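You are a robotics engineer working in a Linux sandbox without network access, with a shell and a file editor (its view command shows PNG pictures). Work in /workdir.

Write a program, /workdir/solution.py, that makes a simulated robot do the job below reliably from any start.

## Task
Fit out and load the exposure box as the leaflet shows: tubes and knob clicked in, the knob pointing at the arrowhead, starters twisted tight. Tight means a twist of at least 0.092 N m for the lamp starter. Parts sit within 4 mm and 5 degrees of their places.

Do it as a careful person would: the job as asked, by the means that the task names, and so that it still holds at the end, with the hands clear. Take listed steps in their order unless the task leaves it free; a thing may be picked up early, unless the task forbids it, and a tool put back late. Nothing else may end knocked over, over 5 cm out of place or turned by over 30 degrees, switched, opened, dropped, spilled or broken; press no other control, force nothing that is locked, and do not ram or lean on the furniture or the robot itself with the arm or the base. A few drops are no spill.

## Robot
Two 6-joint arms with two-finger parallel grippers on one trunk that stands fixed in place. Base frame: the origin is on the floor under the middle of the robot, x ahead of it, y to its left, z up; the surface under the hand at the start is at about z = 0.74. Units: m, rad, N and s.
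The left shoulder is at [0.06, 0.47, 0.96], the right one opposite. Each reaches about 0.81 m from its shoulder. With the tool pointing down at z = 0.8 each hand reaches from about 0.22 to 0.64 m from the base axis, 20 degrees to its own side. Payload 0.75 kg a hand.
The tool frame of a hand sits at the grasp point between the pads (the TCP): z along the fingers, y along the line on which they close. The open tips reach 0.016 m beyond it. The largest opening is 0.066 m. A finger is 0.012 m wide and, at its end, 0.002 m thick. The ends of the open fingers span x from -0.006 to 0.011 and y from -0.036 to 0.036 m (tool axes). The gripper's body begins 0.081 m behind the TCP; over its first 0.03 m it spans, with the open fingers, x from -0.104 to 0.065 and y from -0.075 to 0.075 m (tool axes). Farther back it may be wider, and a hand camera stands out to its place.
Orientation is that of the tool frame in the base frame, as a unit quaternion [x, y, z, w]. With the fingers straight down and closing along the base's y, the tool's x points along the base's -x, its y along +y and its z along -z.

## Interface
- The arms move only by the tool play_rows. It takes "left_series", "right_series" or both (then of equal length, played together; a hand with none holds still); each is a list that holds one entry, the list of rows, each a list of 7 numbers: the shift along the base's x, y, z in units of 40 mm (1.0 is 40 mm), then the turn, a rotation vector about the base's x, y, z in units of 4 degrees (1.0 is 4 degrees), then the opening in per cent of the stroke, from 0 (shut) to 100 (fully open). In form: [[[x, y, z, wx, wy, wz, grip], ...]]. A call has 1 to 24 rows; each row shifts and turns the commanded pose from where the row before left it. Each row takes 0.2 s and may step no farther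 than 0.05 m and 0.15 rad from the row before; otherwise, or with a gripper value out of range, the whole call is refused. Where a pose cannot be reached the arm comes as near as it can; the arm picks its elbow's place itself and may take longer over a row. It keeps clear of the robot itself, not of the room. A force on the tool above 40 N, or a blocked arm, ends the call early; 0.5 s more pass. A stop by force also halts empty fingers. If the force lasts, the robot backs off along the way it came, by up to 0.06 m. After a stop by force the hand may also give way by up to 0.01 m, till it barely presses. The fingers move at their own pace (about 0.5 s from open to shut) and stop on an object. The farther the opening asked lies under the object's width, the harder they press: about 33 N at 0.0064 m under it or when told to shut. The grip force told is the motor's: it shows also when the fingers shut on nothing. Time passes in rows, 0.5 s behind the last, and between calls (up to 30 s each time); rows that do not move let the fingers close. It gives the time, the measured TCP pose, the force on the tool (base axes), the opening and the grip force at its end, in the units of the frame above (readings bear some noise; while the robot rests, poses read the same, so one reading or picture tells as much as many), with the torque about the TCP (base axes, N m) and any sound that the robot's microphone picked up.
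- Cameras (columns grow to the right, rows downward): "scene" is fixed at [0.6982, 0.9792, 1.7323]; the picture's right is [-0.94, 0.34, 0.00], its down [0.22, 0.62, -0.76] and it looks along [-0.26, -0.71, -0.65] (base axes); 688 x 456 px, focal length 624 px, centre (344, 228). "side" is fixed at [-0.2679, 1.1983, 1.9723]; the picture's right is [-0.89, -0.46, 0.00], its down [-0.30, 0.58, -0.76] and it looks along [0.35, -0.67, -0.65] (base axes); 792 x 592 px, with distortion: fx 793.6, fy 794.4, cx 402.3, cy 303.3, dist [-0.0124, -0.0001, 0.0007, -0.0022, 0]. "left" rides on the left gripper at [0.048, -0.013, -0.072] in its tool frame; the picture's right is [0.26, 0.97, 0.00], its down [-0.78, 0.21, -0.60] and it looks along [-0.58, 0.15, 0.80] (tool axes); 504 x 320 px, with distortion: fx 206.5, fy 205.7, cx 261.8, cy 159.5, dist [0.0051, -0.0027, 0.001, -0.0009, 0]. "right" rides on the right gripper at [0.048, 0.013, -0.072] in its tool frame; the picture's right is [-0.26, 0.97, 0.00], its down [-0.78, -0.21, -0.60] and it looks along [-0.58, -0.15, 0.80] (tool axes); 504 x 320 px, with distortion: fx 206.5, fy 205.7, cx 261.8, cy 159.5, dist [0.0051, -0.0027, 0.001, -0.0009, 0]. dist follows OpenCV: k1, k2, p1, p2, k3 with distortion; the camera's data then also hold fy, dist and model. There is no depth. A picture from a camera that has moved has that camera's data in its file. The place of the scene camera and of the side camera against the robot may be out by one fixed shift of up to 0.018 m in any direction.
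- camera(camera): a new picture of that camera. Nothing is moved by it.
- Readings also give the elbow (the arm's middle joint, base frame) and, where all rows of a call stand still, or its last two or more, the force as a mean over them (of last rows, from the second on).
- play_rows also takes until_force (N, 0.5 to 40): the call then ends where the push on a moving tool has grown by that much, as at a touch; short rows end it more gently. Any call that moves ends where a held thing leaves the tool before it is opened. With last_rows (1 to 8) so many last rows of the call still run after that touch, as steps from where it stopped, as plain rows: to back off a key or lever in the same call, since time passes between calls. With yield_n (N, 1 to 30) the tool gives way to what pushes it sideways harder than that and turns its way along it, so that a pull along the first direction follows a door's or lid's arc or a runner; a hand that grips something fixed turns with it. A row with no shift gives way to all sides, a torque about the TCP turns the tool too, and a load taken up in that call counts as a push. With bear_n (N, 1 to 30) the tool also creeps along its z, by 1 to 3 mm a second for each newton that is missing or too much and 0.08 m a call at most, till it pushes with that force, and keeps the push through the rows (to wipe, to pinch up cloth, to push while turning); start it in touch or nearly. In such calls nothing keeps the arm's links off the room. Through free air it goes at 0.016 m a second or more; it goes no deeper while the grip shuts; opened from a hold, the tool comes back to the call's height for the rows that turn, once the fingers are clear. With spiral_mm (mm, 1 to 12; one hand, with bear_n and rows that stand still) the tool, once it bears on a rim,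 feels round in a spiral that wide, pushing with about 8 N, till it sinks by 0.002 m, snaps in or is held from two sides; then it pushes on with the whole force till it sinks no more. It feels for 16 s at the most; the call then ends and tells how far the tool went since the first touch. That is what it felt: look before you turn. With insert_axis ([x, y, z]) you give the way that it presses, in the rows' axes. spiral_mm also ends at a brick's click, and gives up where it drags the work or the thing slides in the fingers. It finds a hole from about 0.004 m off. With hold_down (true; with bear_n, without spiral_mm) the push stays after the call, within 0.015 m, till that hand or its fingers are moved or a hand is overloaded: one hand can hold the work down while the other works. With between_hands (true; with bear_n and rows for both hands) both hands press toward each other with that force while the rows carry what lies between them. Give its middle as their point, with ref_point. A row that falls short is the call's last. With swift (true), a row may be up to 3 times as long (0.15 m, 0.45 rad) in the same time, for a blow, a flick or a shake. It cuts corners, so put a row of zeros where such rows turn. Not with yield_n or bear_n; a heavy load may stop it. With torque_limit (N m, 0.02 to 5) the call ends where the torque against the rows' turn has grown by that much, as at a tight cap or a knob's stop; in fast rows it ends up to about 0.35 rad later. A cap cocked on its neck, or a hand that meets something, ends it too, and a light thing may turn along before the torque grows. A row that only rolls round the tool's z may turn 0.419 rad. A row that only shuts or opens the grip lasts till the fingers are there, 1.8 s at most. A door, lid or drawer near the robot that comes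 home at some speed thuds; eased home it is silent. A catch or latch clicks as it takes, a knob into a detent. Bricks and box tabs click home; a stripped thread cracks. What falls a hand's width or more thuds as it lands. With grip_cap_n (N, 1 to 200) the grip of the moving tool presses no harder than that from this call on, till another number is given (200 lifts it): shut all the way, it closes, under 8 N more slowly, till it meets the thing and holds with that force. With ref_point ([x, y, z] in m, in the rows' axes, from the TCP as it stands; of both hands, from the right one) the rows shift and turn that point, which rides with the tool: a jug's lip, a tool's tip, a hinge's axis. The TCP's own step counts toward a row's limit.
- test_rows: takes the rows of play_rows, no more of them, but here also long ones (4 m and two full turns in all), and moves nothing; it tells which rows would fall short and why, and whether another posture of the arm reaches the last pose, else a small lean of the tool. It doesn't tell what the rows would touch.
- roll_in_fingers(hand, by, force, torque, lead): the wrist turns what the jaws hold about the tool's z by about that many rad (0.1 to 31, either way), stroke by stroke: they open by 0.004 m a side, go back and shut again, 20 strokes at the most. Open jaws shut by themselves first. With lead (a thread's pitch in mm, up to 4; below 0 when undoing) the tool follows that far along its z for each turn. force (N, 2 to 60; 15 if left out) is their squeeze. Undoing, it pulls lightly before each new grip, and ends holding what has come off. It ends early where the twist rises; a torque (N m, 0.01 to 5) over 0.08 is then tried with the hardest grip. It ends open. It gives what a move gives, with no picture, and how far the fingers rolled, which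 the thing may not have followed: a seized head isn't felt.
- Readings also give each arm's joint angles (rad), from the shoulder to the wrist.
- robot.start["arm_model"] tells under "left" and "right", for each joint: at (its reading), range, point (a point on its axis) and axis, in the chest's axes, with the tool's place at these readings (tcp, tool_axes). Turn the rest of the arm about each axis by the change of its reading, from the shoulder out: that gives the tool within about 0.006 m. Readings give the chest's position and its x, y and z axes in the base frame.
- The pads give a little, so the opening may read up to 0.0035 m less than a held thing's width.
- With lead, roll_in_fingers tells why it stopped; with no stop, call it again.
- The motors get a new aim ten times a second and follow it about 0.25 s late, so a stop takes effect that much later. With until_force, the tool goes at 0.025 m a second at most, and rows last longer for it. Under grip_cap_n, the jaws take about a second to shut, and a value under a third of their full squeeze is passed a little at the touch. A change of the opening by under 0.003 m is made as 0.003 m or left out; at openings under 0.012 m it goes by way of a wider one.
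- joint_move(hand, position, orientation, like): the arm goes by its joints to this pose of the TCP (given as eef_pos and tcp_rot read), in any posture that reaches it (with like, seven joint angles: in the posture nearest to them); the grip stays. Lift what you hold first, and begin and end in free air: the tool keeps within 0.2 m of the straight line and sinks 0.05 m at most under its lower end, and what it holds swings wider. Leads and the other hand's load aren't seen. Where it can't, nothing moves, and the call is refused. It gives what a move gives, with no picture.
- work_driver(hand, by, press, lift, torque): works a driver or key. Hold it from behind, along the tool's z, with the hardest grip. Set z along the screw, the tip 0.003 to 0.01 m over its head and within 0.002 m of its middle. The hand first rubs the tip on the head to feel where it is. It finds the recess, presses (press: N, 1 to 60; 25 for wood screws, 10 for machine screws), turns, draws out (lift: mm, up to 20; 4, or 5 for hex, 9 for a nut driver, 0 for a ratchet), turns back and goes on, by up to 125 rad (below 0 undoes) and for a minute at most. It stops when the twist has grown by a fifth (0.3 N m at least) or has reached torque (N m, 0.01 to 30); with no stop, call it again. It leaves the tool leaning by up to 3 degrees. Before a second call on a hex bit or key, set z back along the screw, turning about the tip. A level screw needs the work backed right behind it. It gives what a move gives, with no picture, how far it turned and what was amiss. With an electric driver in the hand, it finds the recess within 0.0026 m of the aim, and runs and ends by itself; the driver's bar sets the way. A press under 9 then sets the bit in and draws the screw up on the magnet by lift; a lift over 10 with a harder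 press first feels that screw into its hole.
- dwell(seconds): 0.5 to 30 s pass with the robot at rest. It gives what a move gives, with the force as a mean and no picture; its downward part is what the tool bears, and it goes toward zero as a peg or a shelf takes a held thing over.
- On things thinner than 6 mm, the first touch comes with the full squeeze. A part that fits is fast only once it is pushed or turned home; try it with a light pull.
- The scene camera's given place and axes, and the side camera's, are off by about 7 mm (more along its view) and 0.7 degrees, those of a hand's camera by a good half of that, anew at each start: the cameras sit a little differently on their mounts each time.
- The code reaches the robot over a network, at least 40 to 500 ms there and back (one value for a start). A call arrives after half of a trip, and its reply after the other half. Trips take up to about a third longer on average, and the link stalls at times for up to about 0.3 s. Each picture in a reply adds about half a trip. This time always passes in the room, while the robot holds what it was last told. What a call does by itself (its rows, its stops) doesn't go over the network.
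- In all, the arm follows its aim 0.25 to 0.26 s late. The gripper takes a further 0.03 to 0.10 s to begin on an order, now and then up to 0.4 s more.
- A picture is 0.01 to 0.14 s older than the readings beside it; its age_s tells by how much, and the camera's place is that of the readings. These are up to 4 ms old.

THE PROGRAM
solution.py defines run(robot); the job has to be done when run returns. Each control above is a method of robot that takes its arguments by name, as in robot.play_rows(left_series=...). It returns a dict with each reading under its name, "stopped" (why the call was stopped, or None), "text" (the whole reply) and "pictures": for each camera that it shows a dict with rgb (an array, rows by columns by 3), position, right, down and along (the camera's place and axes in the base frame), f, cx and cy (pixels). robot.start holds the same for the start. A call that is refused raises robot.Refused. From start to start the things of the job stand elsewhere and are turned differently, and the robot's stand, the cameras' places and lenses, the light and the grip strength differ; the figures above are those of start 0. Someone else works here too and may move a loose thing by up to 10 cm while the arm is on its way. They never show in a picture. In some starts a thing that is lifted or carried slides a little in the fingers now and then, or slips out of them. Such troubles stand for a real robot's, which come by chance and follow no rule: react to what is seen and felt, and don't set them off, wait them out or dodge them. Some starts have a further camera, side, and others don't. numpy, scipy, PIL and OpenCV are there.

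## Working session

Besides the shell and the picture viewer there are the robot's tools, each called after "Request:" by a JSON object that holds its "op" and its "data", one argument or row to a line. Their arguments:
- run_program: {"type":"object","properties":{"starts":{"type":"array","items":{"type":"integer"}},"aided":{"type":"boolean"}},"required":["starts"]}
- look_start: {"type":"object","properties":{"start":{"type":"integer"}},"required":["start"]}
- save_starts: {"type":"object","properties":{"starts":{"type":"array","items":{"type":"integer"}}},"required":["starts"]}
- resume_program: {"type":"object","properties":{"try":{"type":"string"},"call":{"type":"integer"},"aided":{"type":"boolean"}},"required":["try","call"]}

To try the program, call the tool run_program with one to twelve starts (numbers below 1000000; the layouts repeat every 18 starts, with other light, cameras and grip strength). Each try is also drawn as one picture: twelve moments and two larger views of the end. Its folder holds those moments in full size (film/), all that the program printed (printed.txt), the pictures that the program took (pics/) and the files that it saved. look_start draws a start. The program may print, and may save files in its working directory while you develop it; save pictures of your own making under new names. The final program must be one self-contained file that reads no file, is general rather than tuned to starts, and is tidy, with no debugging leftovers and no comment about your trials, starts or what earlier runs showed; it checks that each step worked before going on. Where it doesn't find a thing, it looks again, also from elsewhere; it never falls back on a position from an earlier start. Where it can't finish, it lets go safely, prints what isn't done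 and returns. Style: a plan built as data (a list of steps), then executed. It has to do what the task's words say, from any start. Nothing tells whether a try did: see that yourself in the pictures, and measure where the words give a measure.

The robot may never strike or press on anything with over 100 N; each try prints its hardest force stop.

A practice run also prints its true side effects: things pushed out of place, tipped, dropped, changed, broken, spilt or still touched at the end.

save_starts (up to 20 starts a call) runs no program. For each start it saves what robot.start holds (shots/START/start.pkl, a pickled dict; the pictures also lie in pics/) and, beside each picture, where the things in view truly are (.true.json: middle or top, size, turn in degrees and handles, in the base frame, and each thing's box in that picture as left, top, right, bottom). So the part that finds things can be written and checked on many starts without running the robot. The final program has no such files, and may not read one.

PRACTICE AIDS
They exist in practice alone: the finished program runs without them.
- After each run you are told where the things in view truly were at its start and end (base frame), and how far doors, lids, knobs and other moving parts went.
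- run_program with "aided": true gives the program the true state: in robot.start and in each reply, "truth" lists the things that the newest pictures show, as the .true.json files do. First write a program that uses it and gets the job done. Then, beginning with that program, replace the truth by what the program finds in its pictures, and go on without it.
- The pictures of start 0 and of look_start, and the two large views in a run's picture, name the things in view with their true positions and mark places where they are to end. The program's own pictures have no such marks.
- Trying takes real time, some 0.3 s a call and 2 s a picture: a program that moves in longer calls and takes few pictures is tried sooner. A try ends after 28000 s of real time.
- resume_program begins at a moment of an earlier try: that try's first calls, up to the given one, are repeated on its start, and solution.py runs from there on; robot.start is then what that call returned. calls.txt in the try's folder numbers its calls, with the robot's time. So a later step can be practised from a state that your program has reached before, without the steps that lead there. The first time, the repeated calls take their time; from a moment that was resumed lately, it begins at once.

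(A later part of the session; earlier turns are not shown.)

```bash
cd /workdir && cat src/50_room.py src/60_motion.py
```

```text
# ---------------------------------------------------------------------------------------------------------------
# What is known of the room
# ---------------------------------------------------------------------------------------------------------------


@dataclass
class Looks:
    """How a kind of thing is found: by a patch of one colour, and by the ways in which it can rest."""
    count: int
    colour: str
    patch: tuple
    areas: tuple
    reach: float
    enough: float
    rests: np.ndarray


def headings(rest, count, span=2 * np.pi):
    return turn(Z, np.arange(count) * span / count) @ rest


LOOKS = {
    'box': Looks(1, 'teal', (0, 0, 45), (8000, 90000), 70, 0.3, headings(shift(), 24)),
    'tube': Looks(3, 'lilac', (0, 0, 0), (500, 3200), 15, 0.42, headings(shift(z=9) @ LYING, 24, np.pi)),
    'starter': Looks(3, 'green', (0, 0, 9), (25, 500), 8, 0.38,
                     np.vstack([headings(shift(z=10.5) @ LYING, 16), [shift(z=18), shift(z=18) @ DOWN]])),
    'knob': Looks(1, 'black', (0, 0, 12), (350, 1600), 6, 0.46, headings(shift(), 18)),
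    'glass': Looks(1, 'dark', SUN, (150, 800), 4, 0.3, headings(shift(), 120)),
    'screen': Looks(1, 'pink', (0, 0, 3), (2500, 16000), 30, 0.3, headings(shift(), 18, np.pi)),
    'pad': Looks(1, 'brown', (0, 0, 45), (250, 2600), 15, 0.18, headings(shift(), 18, np.pi)),
    'weight': Looks(2, 'red', (0, 0, 15), (700, 3200), 9, 0.42, headings(shift(), 1)),
}
LEVELS = (0, 10, 22, 34, 46, 58, 70, 82)
PARTS = [kind for kind in LOOKS if kind != 'box']
GRID = np.stack(np.meshgrid(np.arange(150, 800, 5.0), np.arange(-700, 700, 5.0), 0.0, indexing='ij'), -1)[:, :, 0]


def correlation(a, b, weights):
    a, b = (x - (x * weights).sum(-1, keepdims=True) / (weights.sum(-1, keepdims=True) + 1e-6) for x in (a, b))
    return (a * b * weights).sum(-1) / np.sqrt((a * a * weights).sum(-1) * (b * b * weights).sum(-1) + 1)


def print_match(view, poses):
    """For each pose of the glass, how well the picture has both the sun's disc and the print's strokes, up to 1."""
    pixels = view.project(transform(poses, PRINT_POINTS))
    scale = view.focal[X] / max(place(inverse(view.pose) @ poses[0])[Z], 60)
    light, free = np.log(view.smooth.mean(2) + 0.05), sample(view.free, pixels)
    strokes = cv2.morphologyEx(light, cv2.MORPH_BLACKHAT, np.ones((int(6 * scale + 3) | 1,) * 2))
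    strokes = cv2.GaussianBlur(np.minimum(strokes, 0.4), (0, 0), scale)
    in_sun = norm(PRINT_POINTS - SUN) < 1.35 * SUN_RADIUS
    return (np.maximum(correlation(PRINT_INK, -sample(light, pixels), free * in_sun), 0) * np.minimum(2 * free.mean(1), 1)
            * correlation(PRINT_INK, sample(strokes, pixels), free * ~in_sun))


def by_the_print(view, pose, axes):
    """The glass's pose, slid along two of its axes till its print matches; None if that doesn't show."""
    slides = np.zeros((15 ** 2, 3))
    for reach in 14, 1.75:
        slides[:, axes] = list(product(np.linspace(-reach, reach, 15), repeat=2))
        poses = pose @ shift(*slides.T)
        matches = print_match(view, poses)
        pose = poses[matches.argmax()]
    return pose if matches.max() > 0.3 else None


def line_angle(view, pose):
    """By how much the knob's line, which is lighter than both its flanks, is turned from the x axis of this pose."""
    along, across = np.linspace(2.5, 12, 20), np.arange(-50, 51) / 10
    strip = np.stack(np.meshgrid(along, across, 16.8, indexing='ij'), -1).reshape(-1, 3)
    light, angle = np.log(view.smooth.mean(2) + 0.05), 0.0
    for angles in circle(60), np.zeros(1), np.zeros(1):
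        profiles = sample(light, view.project(transform(pose @ turn(Z, angle + angles), strip)))
        profiles = profiles.reshape(len(angles), len(along), -1)
        slopes = profiles[..., 12:] - profiles[..., :-12]
        rising, falling = slopes[..., :-32], -slopes[..., 32:]
        best = np.minimum(rising, falling).mean(1).max(1).argmax()
        middles = across[22:-22][(rising + falling)[best].argmax(1)]
        good = np.abs(middles - np.polyval(np.polyfit(along, middles, 1), along)).argsort()[:17]
        angle += angles[best] + np.arctan(np.polyfit(along[good], middles[good], 1)[0])
    return angle


def scored_fit(view, kind, pose, spread, frame=None, others=(), reaches=(6, 4, 3, 2.5)):
    """Fits a thing that is at about this pose; gives the pose, a score up to 1 and the share in sight."""
    pose, met = fit(view, SHAPES[kind], pose, spread, frame, others, reaches)
    if kind == 'glass' and (found := by_the_print(view, pose, [X, Y])) is not None:
        pose, met = fit(view, SHAPES[kind], found, spread, frame, others, reaches[-2:])
    if kind == 'knob':
        pose = pose @ turn(Z, line_angle(view, pose))
    scores, seen = agreement(view, SHAPES[kind], pose, others=others)
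    score = scores[0] / max(seen, 0.3)
    if kind == 'glass':
        score = max(score, print_match(view, pose[None])[0])
    return pose, 0.6 * score + 0.4 * met.mean(), seen


def ground(things, spots):
    """The height of the table, or of the highest of the things, at each spot."""
    return np.max([thing.heights(spots) for thing in things], 0, initial=0)


def around(point, radius):
    return point + place(shift(*np.meshgrid(*2 * [np.linspace(-radius, radius, 55)]))).reshape(-1, 3)


def dropped(thing, others):
    """The pose in which a level thing comes to rest on the others: that with its middle as low as can be."""
    spots, middle = around(thing.middle, thing.shape.radius), shift(*thing.middle)
    spots = spots[thing.heights(spots, -1) < 1000]
    rise, x_slope, y_slope = linprog([1, 0, 0], -np.c_[np.ones(len(spots)), (spots - thing.middle)[:, :2]],
                                     thing.heights(spots, -1) - ground(others, spots),
                                     bounds=[(None, None), (-0.6, 0.6), (-0.6, 0.6)]).x
    return middle @ from_vector([0, 0, rise, y_slope, -x_slope, 0]) @ inverse(middle) @ thing.pose


def refine(view, kind, pose, others):
    """The scored fit of a thing at rest. What is near the table lies flat on it or, if a tube, on its low rest."""
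    axis = pose[:3, Z]
    flat = UP * np.sign(axis[Z]) if abs(axis[Z]) > 0.7 else unit(axis * (1, 1, 0))
    level = displaced(pose, np.r_[0, 0, 0, np.cross(axis, flat)])
    if (bottom := transform(level, SHAPES[kind].points)[:, Z].min()) > FLOOR_Z - 1.5:
        return scored_fit(view, kind, pose, (8, 8, 2.5, 0.04, 0.04, 0.15), others=others)
    close = norm(place(pose) - place(view.pose)) < 220
    spread = (8, 8, 3.0 if kind == 'tube' else 1.5 if close else 0.2, 0.007, 0.007, 0.15)
    return scored_fit(view, kind, shift(z=2.3 * (kind == 'tube') - bottom) @ level, spread, others=others)


def best_matches(view, kind, poses, others):
    """The few poses that agree best with the picture, after small shifts and turns."""
    shape, reach = SHAPES[kind], LOOKS[kind].reach
    matches = [best_match(view, shape, [pose], reach, 9, others) for pose in poses]
    for score, pose in sorted(matches, key=lambda match: -match[0])[:4]:
        if score > 0.05:
            for angle, share in (5 * DEG, 1 / 4), (1.5 * DEG, 1 / 12):
                turned = [displaced(pose, [0, 0, 0, 0, 0, angle * k]) for k in (0, -1, 1)]
                pose = best_match(view, shape, turned, share * reach, 7, others)[1]
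            yield pose


def search(view, kind, seed, others=(), level=0.0):
    """Like refine, for a thing of which only the place of its patch is known."""
    looks, pixel = LOOKS[kind], view.project([seed])
    patches = transform(looks.rests, [looks.patch])[:, 0]
    spots = np.array([view.on_level(pixel, level + height)[0] for height in patches[:, Z]])
    poses = shift(*(spots - patches).T) @ looks.rests
    if kind == 'glass':
        matches = print_match(view, poses)
        poses = poses[(matches == matches.max()) & (matches > 0.25)]
    if level:
        rested = [(pose, dropped(Thing(kind, pose), others)) for pose in poses]
        poses = [rest for pose, rest in rested if abs(transform(rest - pose, [looks.patch])[0, Z]) < 7]
    if kind != 'glass':
        poses = best_matches(view, kind, poses, others)
    return max((refine(view, kind, pose, others) for pose in poses), key=lambda result: result[1],
               default=(np.eye(4), -1.0, 0.0))


def dark_discs(view, height):
    """The middles of what looks like the sun of the glass on that level."""
    spots = cv2.resize(GRID, None, fx=2.5, fy=2.5) + height * UP
    local = transform(inverse(view.pose), spots)
    light = np.log(sample(view.smooth.mean(2), view.pixels(local)) + 0.05)
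    disc = cv2.circle(np.ones((15, 15), np.float32), (7, 7), int(SUN_RADIUS / 2), 0, -1)
    match = np.pad(cv2.matchTemplate(light, disc, cv2.TM_CCOEFF_NORMED), 7)
    seen = (sample(view.free, view.pixels(local)) > 0.5) & (local[..., Z] > 50) & (norm(local) < 700)
    return spots[seen & (match > 0.65) & (match == cv2.dilate(match, np.ones((9, 9))))]


def patches_of(view, kind, level=0.0):
    looks = LOOKS[kind]
    height = level + transform(looks.rests[0], [looks.patch])[0, Z]
    seeds = dark_discs(view, height) if kind == 'glass' else blobs(view, looks.colour, height, looks.areas)
    return [seed for seed in seeds if (GRID[0, 0] < seed)[:2].all() and (seed < GRID[-1, -1] + (150, 0, 0))[:2].all()]


def doubt_of(view, thing):
    """Grows with the distance and the slant at which the thing is seen."""
    ray = place(view.pose) - thing.middle
    return norm(ray) / max(unit(ray)[Z], 0.1)


class Room:
    def __init__(self):
        self.things = [Thing('stand', np.eye(4), True)]
        self.bare, self.covered = np.zeros((2, *GRID.shape[:2]))
        self.lost, self.misses = {}, []

    def all(self, kind):
        return [thing for thing in self.things if thing.kind == kind]

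    def loose(self, kind=None):
        return [thing for thing in self.things if not thing.fitted and kind in (None, thing.kind)]

    def missing(self):
        return [kind for kind in PARTS if len(self.all(kind)) < LOOKS[kind].count]

    @property
    def box(self):
        return self.all('box')[0]

    def besides(self, *things):
        return [thing for thing in self.things if thing not in things]

    def clearance(self, points, radii=0.0, ignore=(), table=True):
        """The least room, up to 30 mm, around each set of spheres."""
        flat, radii = points.reshape(-1, 3), np.broadcast_to(radii, points.shape[:-1]).ravel()
        room = np.minimum(flat[:, Z] - radii, 30) if table else np.full(len(flat), 30.0)
        for thing in self.besides(*ignore):
            corners = transform(thing.pose, thing.shape.corners)
            near = np.flatnonzero(flat[:, Z] - radii - corners[:, Z].max() < room)
            outside = np.maximum(corners.min(0) - flat[near], flat[near] - corners.max(0)).max(1) - radii[near]
            near = near[outside < room[near]]
            for part in np.array_split(near, len(near) // 20000 + 1) if len(near) else ():
                local = transform(inverse(thing.pose), flat[part])
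                room[part] = np.minimum(room[part], thing.shape.distance(local) - radii[part])
        return room.reshape(points.shape[:-1]).min(-1)

    def note_table(self, view):
        local = transform(inverse(view.pose), GRID)
        for votes, colour in (self.bare, 'table'), (self.covered, 'wood'):
            chance = cv2.medianBlur(view.colour(colour) * view.free, 5)
            votes += (sample(chance, view.pixels(local)) > 0.5) & (local[..., Z] > 50) & (norm(local) < 600)

    def open_table(self):
        """The cells of the grid that lie well within what was seen of the table's top."""
        rim = cv2.morphologyEx((self.bare > 2 * self.covered + 1).astype(np.uint8), cv2.MORPH_CLOSE, np.ones((7, 7)))
        return cv2.erode(rim, np.ones((3, 3)), borderValue=0) > 0

    def on_open_table(self, points):
        cells = np.clip(np.rint((points - GRID[0, 0])[..., :2] / 5).astype(int), 0, np.array(self.bare.shape) - 1)
        return self.open_table()[cells[..., X], cells[..., Y]]

    def over_the_box(self, point):
        return ground([self.box], point[None])[0] > 0

    def taken(self, point, margin):
        """Whether the point lies in a fitted thing, or within the outer measures of a loose one."""
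        for thing in self.things:
            local = transform(inverse(thing.pose), [point])
            outside = np.abs(local - thing.shape.middle) - np.ptp(thing.shape.corners, axis=0) / 2
            if (thing.shape.distance(local)[0] if thing.fitted else outside.max()) < margin:
                return True
        return False

    def recheck(self, view, thing, wanted):
        """Corrects the pose of a loose thing that shows well, or forgets it if it has gone."""
        others, doubt = self.besides(thing), doubt_of(view, thing)
        if doubt > min(max(thing.doubt, 280), 700):
            return
        if agreement(view, thing.shape, thing.pose, others=others)[1] < (0.1 if wanted else 0.8):
            return
        results = [refine(view, thing.kind, pose, others)
                   for pose in (thing.pose, best_match(view, thing.shape, [thing.pose], 12, 13, others)[1])]
        pose, score, _ = max(results, key=lambda result: result[1])
        if score > LOOKS[thing.kind].enough:
            thing.pose, thing.doubt = pose, doubt
        else:
            self.things.remove(thing)

    def discover(self, view, kind, level):
        """Gives each unknown thing of a kind that seems to rest at about this level, with its score."""
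        others = [thing for thing in self.things if thing.fitted or level]
        for seed in patches_of(view, kind, level):
            local = transform(inverse(view.pose), [seed])
            if (view.hidden(local, others) | view.hidden(2 * local, self.all(kind)))[0] or self.taken(seed, 2):
                continue
            if level and ground(others, around(seed, SHAPES[kind].radius)).max() < level - 7:
                continue
            pose, score, seen = search(view, kind, seed, others, level)
            thing = Thing(kind, pose)
            thing.doubt = doubt_of(view, thing) / seen ** 2 if seen > 0.6 else np.inf
            if score > LOOKS[kind].enough and thing.doubt < 900 and not self.taken(thing.middle, 3 if level else 7):
                yield score, thing

    def update(self, view, kinds=PARTS, wanted=None):
        self.note_table(view)
        for thing in self.loose():
            self.recheck(view, thing, thing is wanted)
        for kind in kinds:
            levels = LEVELS if kind in self.lost and kind in self.missing() else [0]
            found = [result for level in levels for result in self.discover(view, kind, level)]
            for _, thing in sorted(found, key=lambda result: -result[0]):
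                local = transform(inverse(view.pose), [thing.middle])
                if not view.hidden(2 * local, self.all(kind))[0]:
                    self.things.append(thing)
# ---------------------------------------------------------------------------------------------------------------
# Moving through free air and looking
# ---------------------------------------------------------------------------------------------------------------

PARKED = np.array([0.0, -0.35, 1.95, 0.0, 1.5, 0.0])
SIGHT_LINE = unit(np.array([0.0, -0.36, 1.0]))


def has_hold(arm):
    return abs(arm.gap - arm.grasp.width + 1.5) < 4


def moving_spheres(arm):
    """The hand and what it holds, in the tool frame."""
    centres, radii = hand_spheres(arm.gap)
    if arm.held:
        points = transform(arm.held.pose, arm.held.shape.points[::max(1, len(arm.held.shape.points) // 120)])
        centres, radii = np.vstack([centres, points]), np.r_[radii, np.zeros(len(points))]
    return centres, radii


def raised(arm, joints, height):
    """The joints with the shoulder lifted until the tool is about that high."""
    tool = place(arm.pose(joints))
    angle = max(0.0, height - tool[Z]) / norm(tool[:2] - place(arm.base)[:2])
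    return np.clip(joints + angle * np.array([0, -1, 0, 0, np.cos(joints[3]), 0]), JOINT_LOW - 0.1, JOINT_HIGH + 0.05)


def rows_through(corners, pace):
    """Joints for each row of a move through the corners that starts and ends gently."""
    fine = np.vstack([np.linspace(a, b, 30) for a, b in zip(corners, corners[1:])])
    poses = forward(fine)
    steps = difference(poses[1:], poses[:-1])
    efforts = norm(steps[:, :3]) / pace, norm(steps[:, 3:]) / 0.125, np.abs(np.diff(fine[:, 2])) / 0.125
    effort = np.r_[0, np.cumsum(np.max(efforts, 0) + 1e-9)]
    speeds = np.ones(int(effort[-1]) + 3)
    speeds[[1, -2]], speeds[[0, -1]] = 0.7, 0.35
    marks = np.cumsum(speeds) / speeds.sum() * effort[-1]
    return np.stack([np.interp(marks, effort, column) for column in fine.T], -1)


def clear_way(arm, room, joints):
    """The corners of the lowest way to the joints that is clear."""
    centres, radii = moving_spheres(arm)
    ends = room.clearance(transform(arm.pose(np.array([arm.joints, joints])), centres), radii)
    ways = []
    for height in range(0, 400, 30):
        corners = [arm.joints, raised(arm, arm.joints, height), raised(arm, joints, height), joints]
        poses = arm.pose(rows_through(corners, 10.0))
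        gone = norm(place(poses)[:, None] - place(poses[[0, -1]]))
        needed = np.minimum((ends - 4 + gone / 6).min(1), 20)
        ways.append(((room.clearance(transform(poses, centres), radii) - needed).min(), corners))
        if ways[-1][0] >= 0:
            break
    spare, corners = max(ways, key=lambda way: way[0])
    if spare < -15:
        raise Setback('there is no clear way for the arm')
    return corners


def travel(arm, room, joints):
    """Goes to the joints. Friction alone can stop a stretched arm, so after a stop it goes on, slowly, once."""
    for pace in 28.0 if arm.held else 38.0, 12.0:
        stopped = arm.drive(rows_through(clear_way(arm, room, joints), pace))['stopped']
        if arm.held and (not has_hold(arm) or 'left the tool' in (stopped or '')):
            raise Setback(f'the {arm.held.kind} slipped from the fingers')
        if not stopped:
            return
    raise Setback(f'the arm was stopped on its way ({stopped})')


def is_parked(arm):
    return np.abs(arm.joints - PARKED).max() < 0.1


def make_way(arms, room, worker=None):
    """Parks the arms that have nothing to do."""
    for arm in arms:
        if arm is not worker and not is_parked(arm):
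            travel(arm, room, PARKED)


def handiest(arms, room, point):
    """The arm that is best placed to look at a point; the other is parked."""
    arm = min(arms, key=lambda arm: norm(point - place(arm.base)) - 250 * (not is_parked(arm)))
    make_way(arms, room, arm)
    return arm


def look(arm, room, point, distance, heading=None, steepness=1.0, floor=0.0):
    """Takes a picture of a point from above, if asked with the picture's top toward a heading."""
    slants = np.vstack([[np.eye(4)]] + [turn(Z, circle(10)) @ turn(Y, slant * DEG) @ turn(Z, -circle(10))
                                        for slant in (12, 24, 36, 48)])
    rays = combine(slants, turn(Z, circle(24)) @ DOWN)
    cameras = shift(*point) @ rays @ shift(z=-distance) @ turn(X, np.arcsin(SIGHT_LINE[Y]))
    tools = cameras @ inverse(arm.mount)
    joints = arm.solve(tools)
    cost = steepness * (angle_between(rays[:, :3, Z], -UP) / 0.4) ** 2 + 0.3 * norm(joints - arm.joints)
    if heading is not None:
        cost += 4 * angle_between(-cameras[:, :2, Y], np.array([np.cos(heading), np.sin(heading)]))
    usable = np.flatnonzero((joint_margin(joints) > 0.05) & (place(tools)[:, Z] > floor))
    centres, radii = moving_spheres(arm)
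    for index in usable[cost[usable].argsort()]:
        if room.clearance(transform(tools[index], centres), radii) >= 22:
            travel(arm, room, joints[index])
            return arm.view()
    return None
```

```bash
cd /workdir && cat src/65_survey.py src/70_planning.py
```

```text
# ---------------------------------------------------------------------------------------------------------------
# Finding the things, and the arms' own errors
# ---------------------------------------------------------------------------------------------------------------

AHEAD = shift(z=60)
ARM_SPREAD = np.r_[np.array([1, 1.5, 1.5, 3, 3, 3]) * DEG, [5, 5, 8], [0.3 * DEG] * 3]
# Looks as (x, y, distance, heading in degrees): at the table for the left arm, at the box in its own frame.
FIRST_LOOKS = [(430, 0, 430, 0), (430, 0, 430, 180), (600, 0, 430, 180), (600, 150, 430, 180), (430, 250, 430, 90),
               (430, -250, 430, 270), (650, -150, 430, 0), (300, 0, 430, 180)]
BOX_LOOKS = [(0, -20, 280, 180), (0, -90, 190, 250), (0, 60, 200, 180), (-20, -90, 160, 130), (0, 40, 170, 90),
             (0, -60, 200, 20), (20, 40, 170, -40), (0, -90, 170, -90)]
TABLE_LOOKS = [(600, 170, 300, 180), (620, 420, 300, 180), (450, 420, 300, 180), (430, 260, 330, 270),
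               (280, 420, 300, 180), (260, 260, 330, 250), (250, 60, 300, 180)]


def calibrate(arms, box):
    """Solves for the joints' zeros, the shoulders' poses and the box's place from all sightings of the box."""
    tables = [[np.array(column) for column in zip(*arm.sightings)] for arm in arms]
    spread = np.r_[np.tile(ARM_SPREAD, len(arms)), 100, 100, 0.5]

    def unpack(x):
        x = x * spread
        return ([(part[:6], displaced(arm.told_base, part[6:])) for arm, part in zip(arms, x[:-3].reshape(-1, 12))],
                displaced(box.pose, np.r_[x[-3:-1], 0, 0, 0, x[-1]]))

    def residuals(x):
        (errors, box_pose), parts = unpack(x), [x]
        for arm, (zero, base), (joints, cameras, weights) in (row for row in zip(arms, errors, tables) if row[2]):
            misses = to_vector(inverse(base @ forward(joints + zero) @ AHEAD) @ box_pose @ cameras
                               @ inverse(arm.mount) @ AHEAD)
            misses = (weights @ misses[..., None])[..., 0]
            parts.append((misses / (1 + (misses ** 2).sum(1, keepdims=True) / 25) ** 0.25).ravel())
        return np.concatenate(parts)

    errors, box.pose = unpack(least_squares(residuals, np.zeros(len(spread))).x)
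    for arm, (zero, base) in zip(arms, errors):
        arm.zero, arm.base = zero, base


def sight_box(arms, arm, room, view):
    """Fits the box to a picture, if enough of it shows, and learns from that."""
    shape, pose = room.box.shape, room.box.pose
    view.pose = arm.pose(view.joints) @ arm.mount
    if agreement(view, shape, pose)[1] < (0.25 if arm.sightings else 0.5):
        return
    if len(arm.sightings) < 3:
        poses = [displaced(pose, [0, 0, 0, 0, 0, angle * DEG]) for angle in np.linspace(-15, 15, 11)]
        pose = best_match(view, shape, poses, 25 if arm.sightings else 60, 21)[1]
    pose, met = fit(view, shape, pose, (10, 10, 15, 0.08, 0.08, 0.08), reaches=(14, 10, 6, 4, 3, 2.5))
    if met.mean() > 0.26:
        points, _, normals, _, _ = visible_edges(view, shape, pose, ())
        slopes = edge_slopes(view, transform(pose, points), normals, view.pose @ inverse(arm.mount) @ AHEAD)
        doubt = inverse(slopes.T @ slopes / 12 + 1e-4 * np.eye(6)) + np.diag(np.repeat([0.4, 0.15 * DEG], 3) ** 2)
        arm.sightings.append((view.joints, inverse(pose) @ view.pose, np.linalg.cholesky(inverse(doubt)).T))
        calibrate(arms, room.box)


def find_box(view):
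    for seed in patches_of(view, 'box'):
        pose, score, seen = search(view, 'box', seed)
        if score > LOOKS['box'].enough and seen > 0.6:
            return shift(*place(pose)[:2]) @ turn(Z, np.arctan2(pose[Y, X], pose[X, X]))
    return None


def find_leaflet(views, box):
    """The leaflet leans back behind the box; its foot and sides are sought as borders between paper and table."""
    inner = np.array([(0, y, 12) for y in range(-195, 196, 15)]
                     + [(0, y, z) for y in (-198, 198) for z in range(20, 130, 12)], float)
    outer = inner + np.where(inner[:, 2:] == 12, (10, 0, -22), np.sign(inner) * (0, 24, 0))
    best, spans = (0.0, box.pose @ shift(x=280)), np.array([200, 240, 0.6])
    for count in 25, 9, 9:
        x, y, angle = (np.linspace(-span, span, count) for span in spans)
        poses = combine(best[1] @ shift(*np.meshgrid(x, y)), turn(Z, angle[::1 + count // 20]))
        inside, outside = (transform(poses @ turn(Y, 36 * DEG), points) for points in (inner, outer))
        score = sum((sample(view.colour('paper') * view.free, view.project(inside))
                     * sample(view.colour('table') * view.free, view.project(outside))).mean(1) for view in views)
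        best, spans = (score.max(), poses[score.argmax()]), spans * 3 / count
    return best[1] @ turn(Y, 36 * DEG) if best[0] > 0.6 else None


def survey(arms, room):
    """Finds the box and the leaflet from high up, then lets each arm look at the box and over its side."""
    first, views = arms[-1], []
    for arm in arms:
        arm.drive(rows_through([arm.joints, raised(arm, arm.joints, 300), raised(arm, PARKED, 300)], 38))
    for x, y, distance, heading in FIRST_LOOKS:
        if view := look(first, room, (x, y, 0), distance, heading * DEG, floor=285):
            views.append((first, view))
            if not room.all('box') and (pose := find_box(view)) is not None:
                room.things.append(Thing('box', pose, True))
            if room.all('box'):
                sight_box(arms, first, room, view)
        if len(first.sightings) >= 2 and len(views) >= 3:
            if (pose := find_leaflet(reposed(views), room.box)) is not None:
                room.things.append(Thing('leaflet', pose, True))
                break
    if not first.sightings:
        raise Failure('the box was not found')
    for arm in arms[::-1]:
        for number, (x, y, distance, heading) in enumerate(BOX_LOOKS * 2):
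            if number >= len(BOX_LOOKS) and len(arm.sightings) >= 6:
                break
            point = transform(room.box.pose, [(x, y, 30)])[0]
            distance, floor = (distance, 90) if arm.sightings else (300, 170)
            if view := look(arm, room, point, distance, -heading * DEG * arm.outward, 0.4, floor):
                views.append((arm, view))
                sight_box(arms, arm, room, view)
        for x, y, distance, heading in TABLE_LOOKS:
            if view := look(arm, room, (x, y * arm.outward, 0), distance, heading * DEG * arm.outward, floor=120):
                views.append((arm, view))
                sight_box(arms, arm, room, view)
        travel(arm, room, PARKED)
    if (pose := find_leaflet(reposed(views), room.box)) is not None:
        room.things = room.besides(*room.all('leaflet')) + [Thing('leaflet', pose, True)]
    for view in reposed(views)[::-1]:
        room.update(view)
    if room.missing():
        look_for(arms, room, lambda: not room.missing(), room.missing())


def look_for(arms, room, found, kinds, near=None):
    """Looks over the table from more places, first around a point, until the things are found."""
    spots = np.array([(x, y, 0) for x in (290, 450, 610) for y in (-520, -370, -220, -70, 70, 220, 370, 520)], float)
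    if near is None:
        near = np.mean([thing.middle for thing in room.loose()] + [place(room.box.pose)], 0)
    spots = [near * (1, 1, 0)] * 2 + sorted(spots, key=lambda spot: norm(spot - near)) * 2
    for number, spot in enumerate(spots):
        arm = handiest(arms, room, spot)
        if view := look(arm, room, spot, 270, np.pi + (number % 2 + number // 26) * 1.6 * arm.outward, floor=110):
            room.update(view, kinds)
        if found():
            return True
    return False


def follow_box(room, view):
    """Finds whether the box has been shifted, and lets the parts that are fitted in it go along."""
    box, fits = room.box, []
    parts = [thing for thing in room.things if thing.fitted and thing.kind in PARTS]
    for reach in 0, 25, 110:
        poses = [displaced(box.pose, [0, 0, 0, 0, 0, angle]) for angle in np.linspace(-reach, reach, 13) / 200]
        pose = best_match(view, box.shape, poses, reach, 25)[1] if reach else box.pose
        others = [Thing(part.kind, pose @ inverse(box.pose) @ part.pose) for part in parts]
        fits.append(fit(view, box.shape, pose, (10, 10, 1, 0.003, 0.003, 0.08), None, others, (14, 10, 6, 4, 3, 2.5)))
    pose, met = max(fits, key=lambda result: result[1].sum())
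    change = difference(pose, box.pose) * (1, 1, 0, 0, 0, 1)
    if met.mean() > 0.2 and norm(change * (1, 1, 0, 0, 0, 150)) > 1.5:
        motion = displaced(box.pose, change) @ inverse(box.pose)
        for thing in box, *parts:
            thing.pose = motion @ thing.pose


def take_stock(arms, room, kind):
    """Looks again at the box, and at the place where a part of this kind was last."""
    if view := look(handiest(arms, room, room.box.middle), room, room.box.middle, 300, floor=110):
        follow_box(room, view)
        room.update(view, [kind])
    if (spot := room.lost.get(kind)) is not None:
        if view := look(handiest(arms, room, spot), room, spot, 230, floor=110):
            room.update(view, [kind])


def reposed(views):
    """The pictures, with their cameras' poses by what is now known of the arms."""
    for arm, view in views:
        view.pose = arm.pose(view.joints) @ arm.mount
    return [view for _, view in views]
# ---------------------------------------------------------------------------------------------------------------
# Choosing grasps, and places to set a thing down where one grasp can't take it all the way
# ---------------------------------------------------------------------------------------------------------------

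PAD_MIDDLE = 3.0
TILTS = (0, -12, 12, -24, 24, -34, 34)
STEEPEST = 36 * DEG
REGRASP_COST = 1.6


@dataclass(eq=False)
class Grasp:
    """The tool's pose in a thing's frame, and the gap on and around the thing. A makeshift only serves to move it."""
    pose: np.ndarray
    width: float
    opening: float
    cost: float
    makeshift: bool


def grasps(frames, depth, width, opening, cost=0.0, makeshift=False, tilts=TILTS):
    """Grasps down the frames' z that close along their y, with the origin that far beyond the TCP."""
    leans = DOWN @ turn(Y, np.array(tilts) * DEG) @ shift(-PAD_MIDDLE, 0, -depth)
    return [Grasp(pose, width, opening, cost, makeshift) for pose in combine(frames, leans)]


def by_the_bars(x, y, z, width, ways):
    """Grasps on the bars of a frame, best on the middle of a long one."""
    def bar(places, heading, cost, makeshift):
        frames = combine(combine(ways, np.array([shift(*spot, z) for spot in places])), turn(Z, circle(2) + heading))
        return grasps(frames, 10, width, width + 15, cost, makeshift)
    return (bar([(x, 0)], np.pi / 2, 0, False) + bar([(0, y)], 0, 1.5, True)
            + bar([(x, -y / 3), (x, y / 3)], np.pi / 2, 2.5, True))


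ACROSS, BAND = inverse(LYING), shift(z=10)
GRASPS = {
    'tube': (grasps(ACROSS, 11, 16, 28) + grasps(ACROSS, 12.5, 16, 23, 1.0, True)
             + grasps(shift(z=[-27, 27]) @ ACROSS, 12.5, 16, 23, 2.0, True)),
    'starter': (grasps(BAND, 11, 21, 34) + grasps(BAND, 11, 21, 34, 0, True, (-45, 45, -56, 56, -135, 135))
                + grasps(shift(z=[-5, 5]) @ ACROSS, 10, 21, 32, 0.1, True) + grasps(ACROSS, 12.5, 21, 27, 1.5, True)
                + grasps(turn(X, np.pi / 2) @ HALF_TURNS, 10, 36, 46, 1.0, True, [0])
                + grasps(turn(X, np.pi) @ BAND, 11, 21, 34, 0, True)),
    'knob': (grasps(shift(z=11) @ HALF_TURNS, 11, 30, 44)
             + grasps(shift(z=11) @ turn(Z, np.delete(circle(24), [0, 12])), 11, 30, 42, 0.15)),
    'glass': by_the_bars(73, 99, 12.5, 10, HALF_TURNS),
    'screen': by_the_bars(54.5, 80.5, 23, 18, NO_TURN),
    'pad': grasps(shift(z=38) @ HALF_TURNS, 5, 14, 32) + grasps(shift(z=38) @ turn(Z, circle(4)[1::2]), 7, 49, 62, 0.7),
    'weight': grasps(shift(z=11), 9, 44, 60) + grasps(shift(z=14), 11, 44, 53, 1.0, True),
}
# The turns that leave a thing looking the same, and how many of its ways to rest are passed over for each one tried.
TWINS = {'tube': combine(turn(Z, circle(36)), turn(X, circle(2))), 'starter': turn(Z, circle(24)), 'knob': NO_TURN,
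         'glass': NO_TURN, 'screen': HALF_TURNS, 'pad': HALF_TURNS, 'weight': turn(Z, circle(24))}
REST_STEPS = {'tube': 4, 'starter': 2, 'knob': 6, 'glass': 10, 'screen': 3, 'pad': 3, 'weight': 1}


def grasp_costs(arm, room, thing, poses, grasp, opening):
    """For each pose of the thing: how awkward the grasp is there, and the best pose of the tool."""
    tools = poses[:, None] @ TWINS[thing.kind] @ grasp.pose
    tilt = angle_between(tools[..., :3, Z], -UP)
    costs = np.where(tilt < 58 * DEG, (tilt / 0.6) ** 2, np.inf)
    joints = arm.solve(tools[np.isfinite(costs)])
    margin = joint_margin(joints)
    costs[np.isfinite(costs)] += np.where(margin > 0, np.exp(-margin / 0.12), np.inf) + 0.04 * np.abs(joints[:, 5])
    costs += np.exp(arm.overload(tools, thing.kind, place(poses)[:, None]) / 14)
    for miss in room.misses:
        costs += 1.5 * (norm((tools - miss)[..., :3, :] * (25, 25, 25, 1)).max(-1) < 10)
    if len(poses) > 1:
        np.put_along_axis(costs, costs.argsort(1)[:, 6:], np.inf, 1)
    usable = np.isfinite(costs)
    if usable.any():
        centres, radii = hand_spheres(opening)
        spheres = transform(tools[usable], centres)
        radii = radii + 8 * (radii > 0)
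        low, free = (spheres[..., Z] - radii).min(1), room.clearance(spheres, radii, [thing], table=False)
        costs[usable] += np.where((free > 0) & (low > -1.5), 2 * np.exp(-np.abs(free) / 2.5) + np.maximum(0.5 - low, 0),
                                  np.inf)
    return costs.min(1), tools[np.arange(len(poses)), costs.argmin(1)]


def resting_places(arms, room, thing, goal):
    """Poses on bare table: some that both arms reach, and some on the way to the goal."""
    spots = GRID[::2, ::3][room.open_table()[::2, ::3]]
    spans = np.array([norm(spots[:, :2] - place(arm.base)[:2]) for arm in arms])
    detour = norm(spots - thing.middle) + 0.5 * norm(spots - place(goal)) + 3 * np.abs(spans.min(0) - 420)
    outline = thing.shape.points[::len(thing.shape.points) // 60]
    places = []
    for ranking, rest in product((spans.max(0), detour), LOOKS[thing.kind].rests[::REST_STEPS[thing.kind]]):
        poses = shift(*spots[ranking.argsort()[:700]].T) @ rest
        poses = poses[room.on_open_table(transform(poses, 0.9 * outline)).all(-1)]
        poses = poses[room.clearance(transform(poses, outline), 0, [thing], table=False) > 12] if len(poses) else poses
        for _ in range(10 if thing.kind in ('starter', 'weight') and rest[Z, Z] > 0.9 else 3):
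            places += list(poses[:1])
            poses = poses[norm(place(poses) - place(poses[:1])) > 35]
    return np.array(places).reshape(-1, 4, 4)


@dataclass
class Leg:
    """One arm takes the thing at a pose of its tool and leaves it at the end pose."""
    arm: Arm
    grasp: Grasp
    tool: np.ndarray
    end: np.ndarray
    last: bool


def next_leg(arms, room, thing, goal):
    """The first leg of the cheapest way to the goal."""
    holds = list(product(arms, GRASPS[thing.kind]))

    def options(poses, useful, spare=None):
        costs, tools = np.full((len(poses), len(holds)), np.inf), np.zeros((len(poses), len(holds), 4, 4))
        for index in np.flatnonzero(useful):
            arm, grasp = holds[index]
            costs[:, index], tools[:, index] = grasp_costs(arm, room, thing, poses, grasp,
                                                           grasp.width + spare if spare else grasp.opening)
        return costs, tools

    extra = np.array([grasp.cost for _, grasp in holds])
    take, takes = options(thing.pose[None], extra >= 0)
    leave, leaves = options(goal[None], [not grasp.makeshift for _, grasp in holds], 6)
    onward = np.where(angle_between(leaves[..., :3, Z], -UP) < STEEPEST, leave + extra, np.inf)
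    if (take + onward).min() > REGRASP_COST and len(places := resting_places(arms, room, thing, goal)):
        relay, relays = options(places, np.isfinite(take[0]) | (extra < 0.5))
        remaining = (relay + onward).min(1)
        remaining = np.minimum(remaining, (relay + extra + (relay + remaining[:, None]).min(0)).min(1) + REGRASP_COST)
        onward = np.vstack([onward, relay + extra + remaining[:, None] + REGRASP_COST])
        leaves = np.vstack([leaves, relays])
    total = take + onward
    if not np.isfinite(total.min()):
        return None
    where, which = np.unravel_index(total.argmin(), total.shape)
    arm, grasp = holds[which]
    return Leg(arm, grasp, takes[0, which], leaves[where, which] @ inverse(grasp.pose), where == 0)
```

```bash
cd /workdir && cat src/80_handling.py src/85_fitting.py src/88_plan.py src/90_main.py
```

```text
# ---------------------------------------------------------------------------------------------------------------
# Taking, carrying and leaving things
# ---------------------------------------------------------------------------------------------------------------

HOVER = 50.0
BETWEEN_PADS = shift(PAD_MIDDLE, 0, 9)


def lifted(pose, height):
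    return shift(z=height) @ pose


def carried(arm):
    """The held thing as it stands in the room."""
    return Thing(arm.held.kind, arm.pose() @ arm.held.pose)


def fit_between_pads(view, thing, pads):
    """The pose of a held thing, which may have slid or swung between the pads."""
    shape = LANDMARKS.get(thing.kind, thing.shape)
    if thing.kind == 'glass' and (pose := by_the_print(view, thing.pose, [Y, Z])) is not None:
        return fit(view, shape, pose, (1.5, 0.3, 2, 0.025, 0.02, 0.005), pads, (), (4, 3, 2.5))[0]
    lever = norm(thing.middle - place(pads)) + thing.shape.radius
    swings = pads @ turn(Y, np.array([-2, -1, 1, 2]) * min(5 / lever, 0.12)) @ inverse(pads)
    starts = np.vstack([shift(z=[0, -3, -6, -9]), shift(*np.outer(pads[:3, X], [-5, 5])), swings]) @ thing.pose
    fits = [fit(view, shape, pose, (2.5, 0.3, 1, 0.008, 2 / lever, 0.01), pads, (), (10, 6, 4, 3, 2.5))
            for pose in starts]
    merits = np.array([(met - 0.15).sum() * max(0.1, 0.5 + agreement(view, shape, pose)[0][0]) for pose, met in fits])
    pose = fits[merits.argmax() if merits.max() > 1.3 * merits[0] + 3 else 0][0]
    return pose @ turn(Z, line_angle(view, pose)) if thing.kind == 'knob' else pose


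def look_in_hand(arm):
    """Takes a picture and finds in it how the thing lies between the fingers."""
    if not has_hold(arm):
        raise Setback(f'the {arm.held.kind} is not between the fingers')
    view = arm.view()
    arm.held.pose = inverse(arm.pose()) @ fit_between_pads(view, carried(arm), arm.pose() @ BETWEEN_PADS)
    return view


def resists_pull(arm):
    """Tries with a light pull whether what the fingers grip is fast, and gives way again if it is."""
    start = arm.pose()
    arm.glide(lifted(start, 9), 5, touching=True)
    fast = arm.pose()[Z, 3] < start[Z, 3] + 3.5
    if fast:
        arm.glide(start, touching=True)
    return fast


def let_go(arm, room, spare):
    """Opens the fingers and draws them up; gives the thing."""
    thing = carried(arm)
    arm.grip(arm.grasp.width + spare)
    arm.held = None
    room.things.append(thing)
    arm.glide(lifted(arm.pose(), HOVER))
    return thing


def lift_out(arm, room):
    """Lifts the held thing, unless it is fast in the box. On the table, what is heavy and far is drawn in too."""
    thing, tool = carried(arm), arm.pose()
    if not room.over_the_box(thing.middle):
        inward = unit((place(arm.base) - place(tool)) * (1, 1, 0))
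        tool = shift(*inward * max(arm.overload(tool, thing.kind, thing.middle) + 15, 0)) @ tool
    elif thing.kind in ('tube', 'starter', 'knob') and resists_pull(arm):
        raise Setback(f'the {let_go(arm, room, 7).kind} is stuck')
    arm.glide(lifted(tool, 25))


def close_on(arm, room, thing, tool):
    """Comes down around the thing, grips it and lifts it."""
    room.misses.append(tool)
    arm.glide(lifted(tool, 24))
    arm.settle(lifted(tool, 24), tolerance=1.3)
    if arm.glide(tool, 8, touching=True)['stopped'] or arm.pose()[Z, 3] > tool[Z, 3] + 5:
        raise Setback(f'the fingers met something at the {thing.kind}')
    arm.grip(0)
    if not has_hold(arm):
        raise Setback(f'the fingers did not shut on the {thing.kind}')
    miss = to_vector(inverse(arm.pose()) @ tool) * (1, 0, 1, 0, 1, 0)
    arm.held, arm.clicked = Thing(thing.kind, from_vector(miss) @ inverse(arm.grasp.pose)), False
    room.things.remove(thing)
    room.misses.pop()
    arm.source = tool @ inverse(arm.grasp.pose)
    lift_out(arm, room)


def set_down(arm, room, pose):
    """Leaves the held thing at this pose, on a level."""
    travel(arm, room, arm.solve(lifted(pose @ inverse(arm.held.pose), 30)))
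    look_in_hand(arm)
    tool = pose @ inverse(arm.held.pose)
    arm.glide(lifted(tool, 8))
    arm.glide(lifted(tool, -2), 4, touching=True)
    arm.relax()
    thing = let_go(arm, room, arm.grasp.opening - arm.grasp.width)
    thing.pose = shift(*(place(thing.pose) - place(pose))[:2]) @ pose
    room.lost[thing.kind] = thing.middle
    return thing


def put_aside(arms, arm, room):
    """Sets the held thing down where it was taken or, if that was in the box, on the table if there is room."""
    thing, pose = carried(arm), arm.source
    if room.over_the_box(place(pose)) and len(places := resting_places(arms, room, thing, pose)):
        costs, tools = grasp_costs(arm, room, thing, places, arm.grasp, arm.grasp.opening)
        if np.isfinite(costs.min()):
            pose = tools[costs.argmin()] @ inverse(arm.grasp.pose)
    set_down(arm, room, pose)


def choose(arms, room, kind, goal, begun):
    """A loose thing of the kind and its next leg: the one that is under way, else the nearest that can be taken."""
    if not room.loose(kind) and not look_for(arms, room, lambda: room.loose(kind), [kind], room.lost.get(kind)):
        raise Failure(f'no {kind} was found')
    for thing in sorted(room.loose(kind), key=lambda thing: norm(thing.middle - begun)):
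        room.lost[kind] = thing.middle
        if leg := next_leg(arms, room, thing, goal):
            return thing, leg
    raise Setback(f'no grasp takes a {kind} to its place')


def fetch(arms, room, kind, goal):
    """Ends with a thing of the kind in a hand that can take it to the goal; gives that arm and the goal as gripped."""
    begun = place(goal)
    for _ in range(10):
        thing, leg = choose(arms, room, kind, goal, begun)
        arm, planned, begun = leg.arm, thing.pose, thing.middle
        make_way(arms, room, arm)
        arm.grasp, arm.opening = leg.grasp, leg.grasp.opening
        travel(arm, room, arm.solve(lifted(leg.tool, HOVER)))
        room.update(arm.view(), [kind], thing)
        tool = thing.pose @ inverse(planned) @ leg.tool
        change = difference(tool, leg.tool)
        if thing not in room.things or norm(change[:3]) > 8 or norm(change[3:]) > 0.15:
            continue
        close_on(arm, room, thing, tool)
        if leg.last:
            return arm, leg.end
        begun = set_down(arm, room, leg.end).middle
    raise Setback(f'the {kind} could not be brought')
# ---------------------------------------------------------------------------------------------------------------
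# Putting the parts in their places
# ---------------------------------------------------------------------------------------------------------------

TIGHT_READING = 0.16
RUB_REACH, RUB_PUSH = 2.0, 2.0
# Offsets from the aim at which a part is tried, one after the other, till it slips into its guide.
FEELING = [(radius * np.cos(2.4 * k), radius * np.sin(2.4 * k)) for k, radius in enumerate(np.linspace(0, 2.2, 18))]


@dataclass
class Step:
    """A part goes to a pose in the frame of its base.

    It meets its guide at the entry height above that pose and slides down to the rest height; finish does the rest.
    """
    name: str
    kind: str
    base: str
    pose: np.ndarray
    entry: float
    rest: float
    finish: object

    @property
    def fastened(self):
        return self.finish in (click_in, twist_tight)


def base_of(room, step):
    return next(thing for thing in room.all(step.base) if thing.fitted)


def as_seen(view, room, arm, base):
    """How the picture has the base moved from where it is known: that is what is left of the arm's errors."""
    others = room.besides(base) + ([carried(arm)] if arm.held else [])
    spread = (2, 2, 1.5, 0.005, 0.005, 0.008 if base is room.box else 0.02)
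    return fit(view, base.shape, base.pose, spread, view.pose, others, (7, 4, 3, 2.5))[0] @ inverse(base.pose)


def above(arm, goal):
    return carried(arm).pose[Z, 3] - goal[Z, 3]


def sinks_in(arm, step, aim, tool):
    """Lowers the held part by stages for as long as it follows; tells whether it got well into its guide."""
    halfway = (step.entry + step.rest) / 2
    for height in np.unique(np.maximum(step.entry - np.array([5, 12, np.inf]), step.rest - 1.5))[::-1]:
        arm.glide(lifted(tool, height), 4, touching=True)
        if above(arm, aim) > max(height + 2.5, halfway):
            arm.glide(arm.pose(), push=-9 * UP)
        if above(arm, aim) > height + 2.5:
            break
    return above(arm, aim) < halfway


def lower_into(arm, room, step, goal):
    """Brings the held part down into its guide, feeling around for it; gives the goal as the arm has it."""
    lowest = shift(z=arm.held.shape.corners[0, Z]) if step.kind != 'tube' else shift()
    travel(arm, room, arm.solve(lifted(goal @ inverse(arm.held.pose), step.entry + 22)))
    for x, y in FEELING:
        arm.glide(lifted(goal @ inverse(arm.held.pose), step.entry + 6))
        aim = as_seen(look_in_hand(arm), room, arm, base_of(room, step)) @ goal
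        tool = shift(x, y) @ aim @ inverse(arm.held.pose)
        centres, radii = hand_spheres(arm.gap)
        if joint_margin(arm.solve(tool)) < -0.1 or room.clearance(transform(tool, centres), radii) < -3:
            raise Setback(f'the {step.kind} has slid too far in the fingers')
        arm.settle(lifted(tool, step.entry + 5), place(arm.held.pose @ lowest))
        if step.finish is rub_in or sinks_in(arm, step, aim, tool):
            return aim
    raise Setback(f'the {step.kind} did not go into its place')


def lay_in(arm, room, aim):
    """Lets go of a part that its guide holds in place."""
    arm.relax()
    return let_go(arm, room, 8), True


def centre_in(arm, room, aim):
    """Eases a part that has play in its seat off the bottom, centres it and lets go."""
    arm.glide(lifted(arm.pose(), 2), touching=True)
    arm.settle(lifted(aim, above(arm, aim)) @ inverse(arm.held.pose), place(arm.held.pose), 0.7)
    return let_go(arm, room, 8), True


def rub_in(arm, room, aim):
    """Lowers a part into a seat too shallow to be felt and moves it around, so that it drops off the rim."""
    tool = lifted(aim, -1) @ inverse(arm.held.pose)
    arm.glide(tool, 4, touching=True)
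    for way in np.array([(1, 1, 0), (-1, -1, 0), (1, -1, 0), (-1, 1, 0)]) @ aim[:3, :3].T:
        arm.glide(shift(*RUB_REACH * way) @ tool, 2, push=RUB_PUSH * way)
    arm.glide(tool, 2, touching=True)
    return lay_in(arm, room, aim)


def push_till_click(arm, tool):
    for force in 14, 21, 26, 30:
        halfway = shift(*(place(arm.pose()) - place(tool))[:2] / 2) @ tool
        if arm.clicked or arm.glide(halfway, 3, push=-force * UP)['stopped']:
            break
    arm.relax()


def click_in(arm, room, aim):
    """Pushes the part home while it is held, and with the fingertips if it slides in them."""
    push_till_click(arm, aim @ inverse(arm.held.pose))
    thing = let_go(arm, room, 7)
    if not arm.clicked:
        tips = np.array([PAD_MIDDLE, 0, 16])
        top = place(aim) * (1, 1, 0) + UP * transform(aim, thing.shape.points)[:, Z].max()
        tool = shift(*top - place(arm.pose() @ shift(*tips))) @ arm.pose()
        arm.grip(7 if thing.kind == 'tube' else 12)
        arm.settle(lifted(tool, 10), tips)
        arm.glide(lifted(tool, 2), 4, touching=True)
        push_till_click(arm, tool)
        arm.glide(lifted(arm.pose(), HOVER))
    return thing, arm.clicked


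def twisting_stroke(arm, room, thing):
    """The longest run of tool poses, 4 degrees apart, that turn a starter clockwise with a fairly upright tool."""
    tools = thing.pose @ turn(Z, -circle(90)) @ np.array([[grasp.pose] for grasp in GRASPS['starter'][:len(TILTS)]])
    joints = arm.solve(tools)
    centres, radii = hand_spheres(30)
    usable = (joint_margin(joints) > 0.02) & (room.clearance(transform(tools, centres), radii, [thing]) > 1)
    usable &= np.abs(joints - np.roll(joints, -1, 1)).max(-1) < 0.3
    runs = np.cumprod([np.roll(usable, -k, 1) for k in range(36)], 0).sum(0)
    merit = runs - 0.45 * np.abs(TILTS)[:, None] - 0.5 * norm(joints - arm.joints) - 100 * (runs < 4)
    tilt, first = np.unravel_index(merit.argmax(), merit.shape)
    return np.roll(tools[tilt], -first, 0)[:runs[tilt, first] + 1]


def twist_tight(arm, room, aim):
    """Turns the starter, stroke by stroke, well beyond its quarter turn, till the fingers slip on it at its stop.

    The stop shows in the twist at the wrist or, failing that, in that the starter resists a pull.
    """
    arm.relax()
    thing = let_go(arm, room, 12)
    thing.pose, degrees, signs = aim, 0, 0
    stroke = twisting_stroke(arm, room, thing)
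    while degrees < 260 and signs < 2 and len(stroke) > 3:
        travel(arm, room, arm.solve(lifted(stroke[0], 30)))
        tools = as_seen(arm.view(), room, arm, room.box) @ stroke
        arm.settle(lifted(tools[0], 22), place(BETWEEN_PADS), 1.0)
        arm.glide(tools[0], 8, touching=True)
        arm.grip(0)
        if not has_hold(arm):
            raise Setback('the starter is not in its socket')
        tools = tools[1:]
        while len(tools) and signs < 2:
            part, tools = np.split(tools, [max(3, (124 - degrees) // 4)])
            arm.drive(arm.solve(part[::-2][::-1]), push=-5 * UP)
            degrees += 4 * len(part)
            twist = abs(arm.torque @ arm.pose()[:3, Z])
            signs += degrees >= 124 and (twist > TIGHT_READING or degrees > 200 and resists_pull(arm))
        arm.grip(33)
        arm.glide(lifted(arm.pose(), 30))
    arm.glide(lifted(arm.pose(), 20))
    return thing, signs >= 2


def misfit(arm, room, step, thing, goal):
    """Looks at a part that was let go; gives the shift and turn by which it is off its place."""
    view = (not step.fastened and look(arm, room, thing.middle, 210)) or arm.view()
    moved, others = as_seen(view, room, arm, base_of(room, step)), room.besides(thing)
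    results = [scored_fit(view, thing.kind, pose, (3, 3, 2, 0.02, 0.02, 0.08), None, others, (9, 6, 4, 3, 2.5))
               for pose in (moved @ goal, thing.pose)]
    pose, score, _ = max(results, key=lambda result: result[1])
    if score < 0.5 * LOOKS[thing.kind].enough:
        raise Setback(f'the {thing.kind} does not show in its place')
    thing.pose = inverse(moved) @ pose
    return difference(thing.pose, goal)


def carry_out(arms, room, step, leeway):
    """Fetches a part, puts it in and checks it. The leeway, from 0 to 1, eases the check toward the task's limits."""
    arm, goal = fetch(arms, room, step.kind, base_of(room, step).pose @ step.pose)
    thing, done = step.finish(arm, room, lower_into(arm, room, step, goal))
    room.lost[step.kind] = thing.middle
    error = misfit(arm, room, step, thing, goal)
    if not done:
        raise Setback(f'the {step.kind} is not fast')
    if step.fastened:
        limits = np.array([6, 6, 15 * DEG, 4.5 * DEG if step.kind == 'knob' else np.inf])
    else:
        limits = np.array([2.2 + 1.5 * leeway, 4, 3.5 * DEG, (2.5 + 2 * leeway) * DEG])
    if (np.abs([norm(error[:2]), error[2], norm(error[3:5]), error[5]]) > limits).any():
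        raise Setback(f'the {step.kind} is {norm(error[:3]):.1f} mm and {norm(error[3:]) / DEG:.1f} degrees off')
    thing.pose, thing.fitted = goal if step.fastened else thing.pose, True


def clear_hands(arms, room):
    """Leaves the hands empty and clear; what is still held goes back to the table."""
    for arm in arms:
        if arm.held and has_hold(arm):
            lift_out(arm, room)
            put_aside(arms, arm, room)
        elif not is_parked(arm):
            if arm.held:
                room.lost[arm.held.kind], arm.held = carried(arm).middle, None
            arm.grip(max(arm.gap + 10, 30))
            arm.glide(lifted(arm.pose(), 40))
# ---------------------------------------------------------------------------------------------------------------
# The plan, in the leaflet's order
# ---------------------------------------------------------------------------------------------------------------

ATTEMPTS = 7
PLAN = [
    *(Step(f'tube {number}', 'tube', 'box', shift(x, WELL_Y, 22) @ turn(Z, np.pi / 2) @ LYING, 17, 1.5, click_in)
      for number, x in enumerate(CLIP_XS[::-1], 1)),
    *(Step(f'starter {number}', 'starter', 'box', shift(x, SOCKET_Y, 40.5), 12, 0.5, twist_tight)
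      for number, x in enumerate(SOCKET_XS[::-1], 1)),
    Step('knob', 'knob', 'box', shift(*SHAFT, 34.8), 10, 1.5, click_in),
    Step('glass', 'glass', 'box', shift(0, WELL_Y, LEDGE_Z), 5.5, 0, rub_in),
    Step('screen', 'screen', 'box', shift(0, WELL_Y, LEDGE_Z + PANE_Z), 13, 0, centre_in),
    Step('pad', 'pad', 'screen', shift(z=2), 26, 0, centre_in),
    *(Step(f'weight {number}', 'weight', 'pad', shift(0, y, 21), 29, 0, lay_in)
      for number, y in enumerate((PIN_Y, -PIN_Y), 1)),
]
def persist(arms, room, step):
    """Carries out a step, starting over after each setback."""
    for attempt in range(ATTEMPTS):
        try:
            if attempt:
                clear_hands(arms, room)
                take_stock(arms, room, step.kind)
            return carry_out(arms, room, step, min(attempt / 4, 1))
        except Setback as setback:
            print(f'{step.name}, attempt {attempt + 1}: {setback}')
    raise Failure(f'gave up on {step.name}')


def run(robot):
    arms, room, waiting = [Arm(robot, 'left'), Arm(robot, 'right')], Room(), list(PLAN)
    try:
        survey(arms, room)
        while waiting:
            persist(arms, room, waiting[0])
            print(f'{waiting.pop(0).name}: done')
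    except (Failure, robot.Refused) as trouble:
        print(f'Stopped: {trouble}. Not done: {", ".join(step.name for step in waiting)}.')
    try:
        clear_hands(arms, room)
        make_way(arms, room)
    except (Failure, robot.Refused) as trouble:
        print(f'The arms are not parked: {trouble}.')
```

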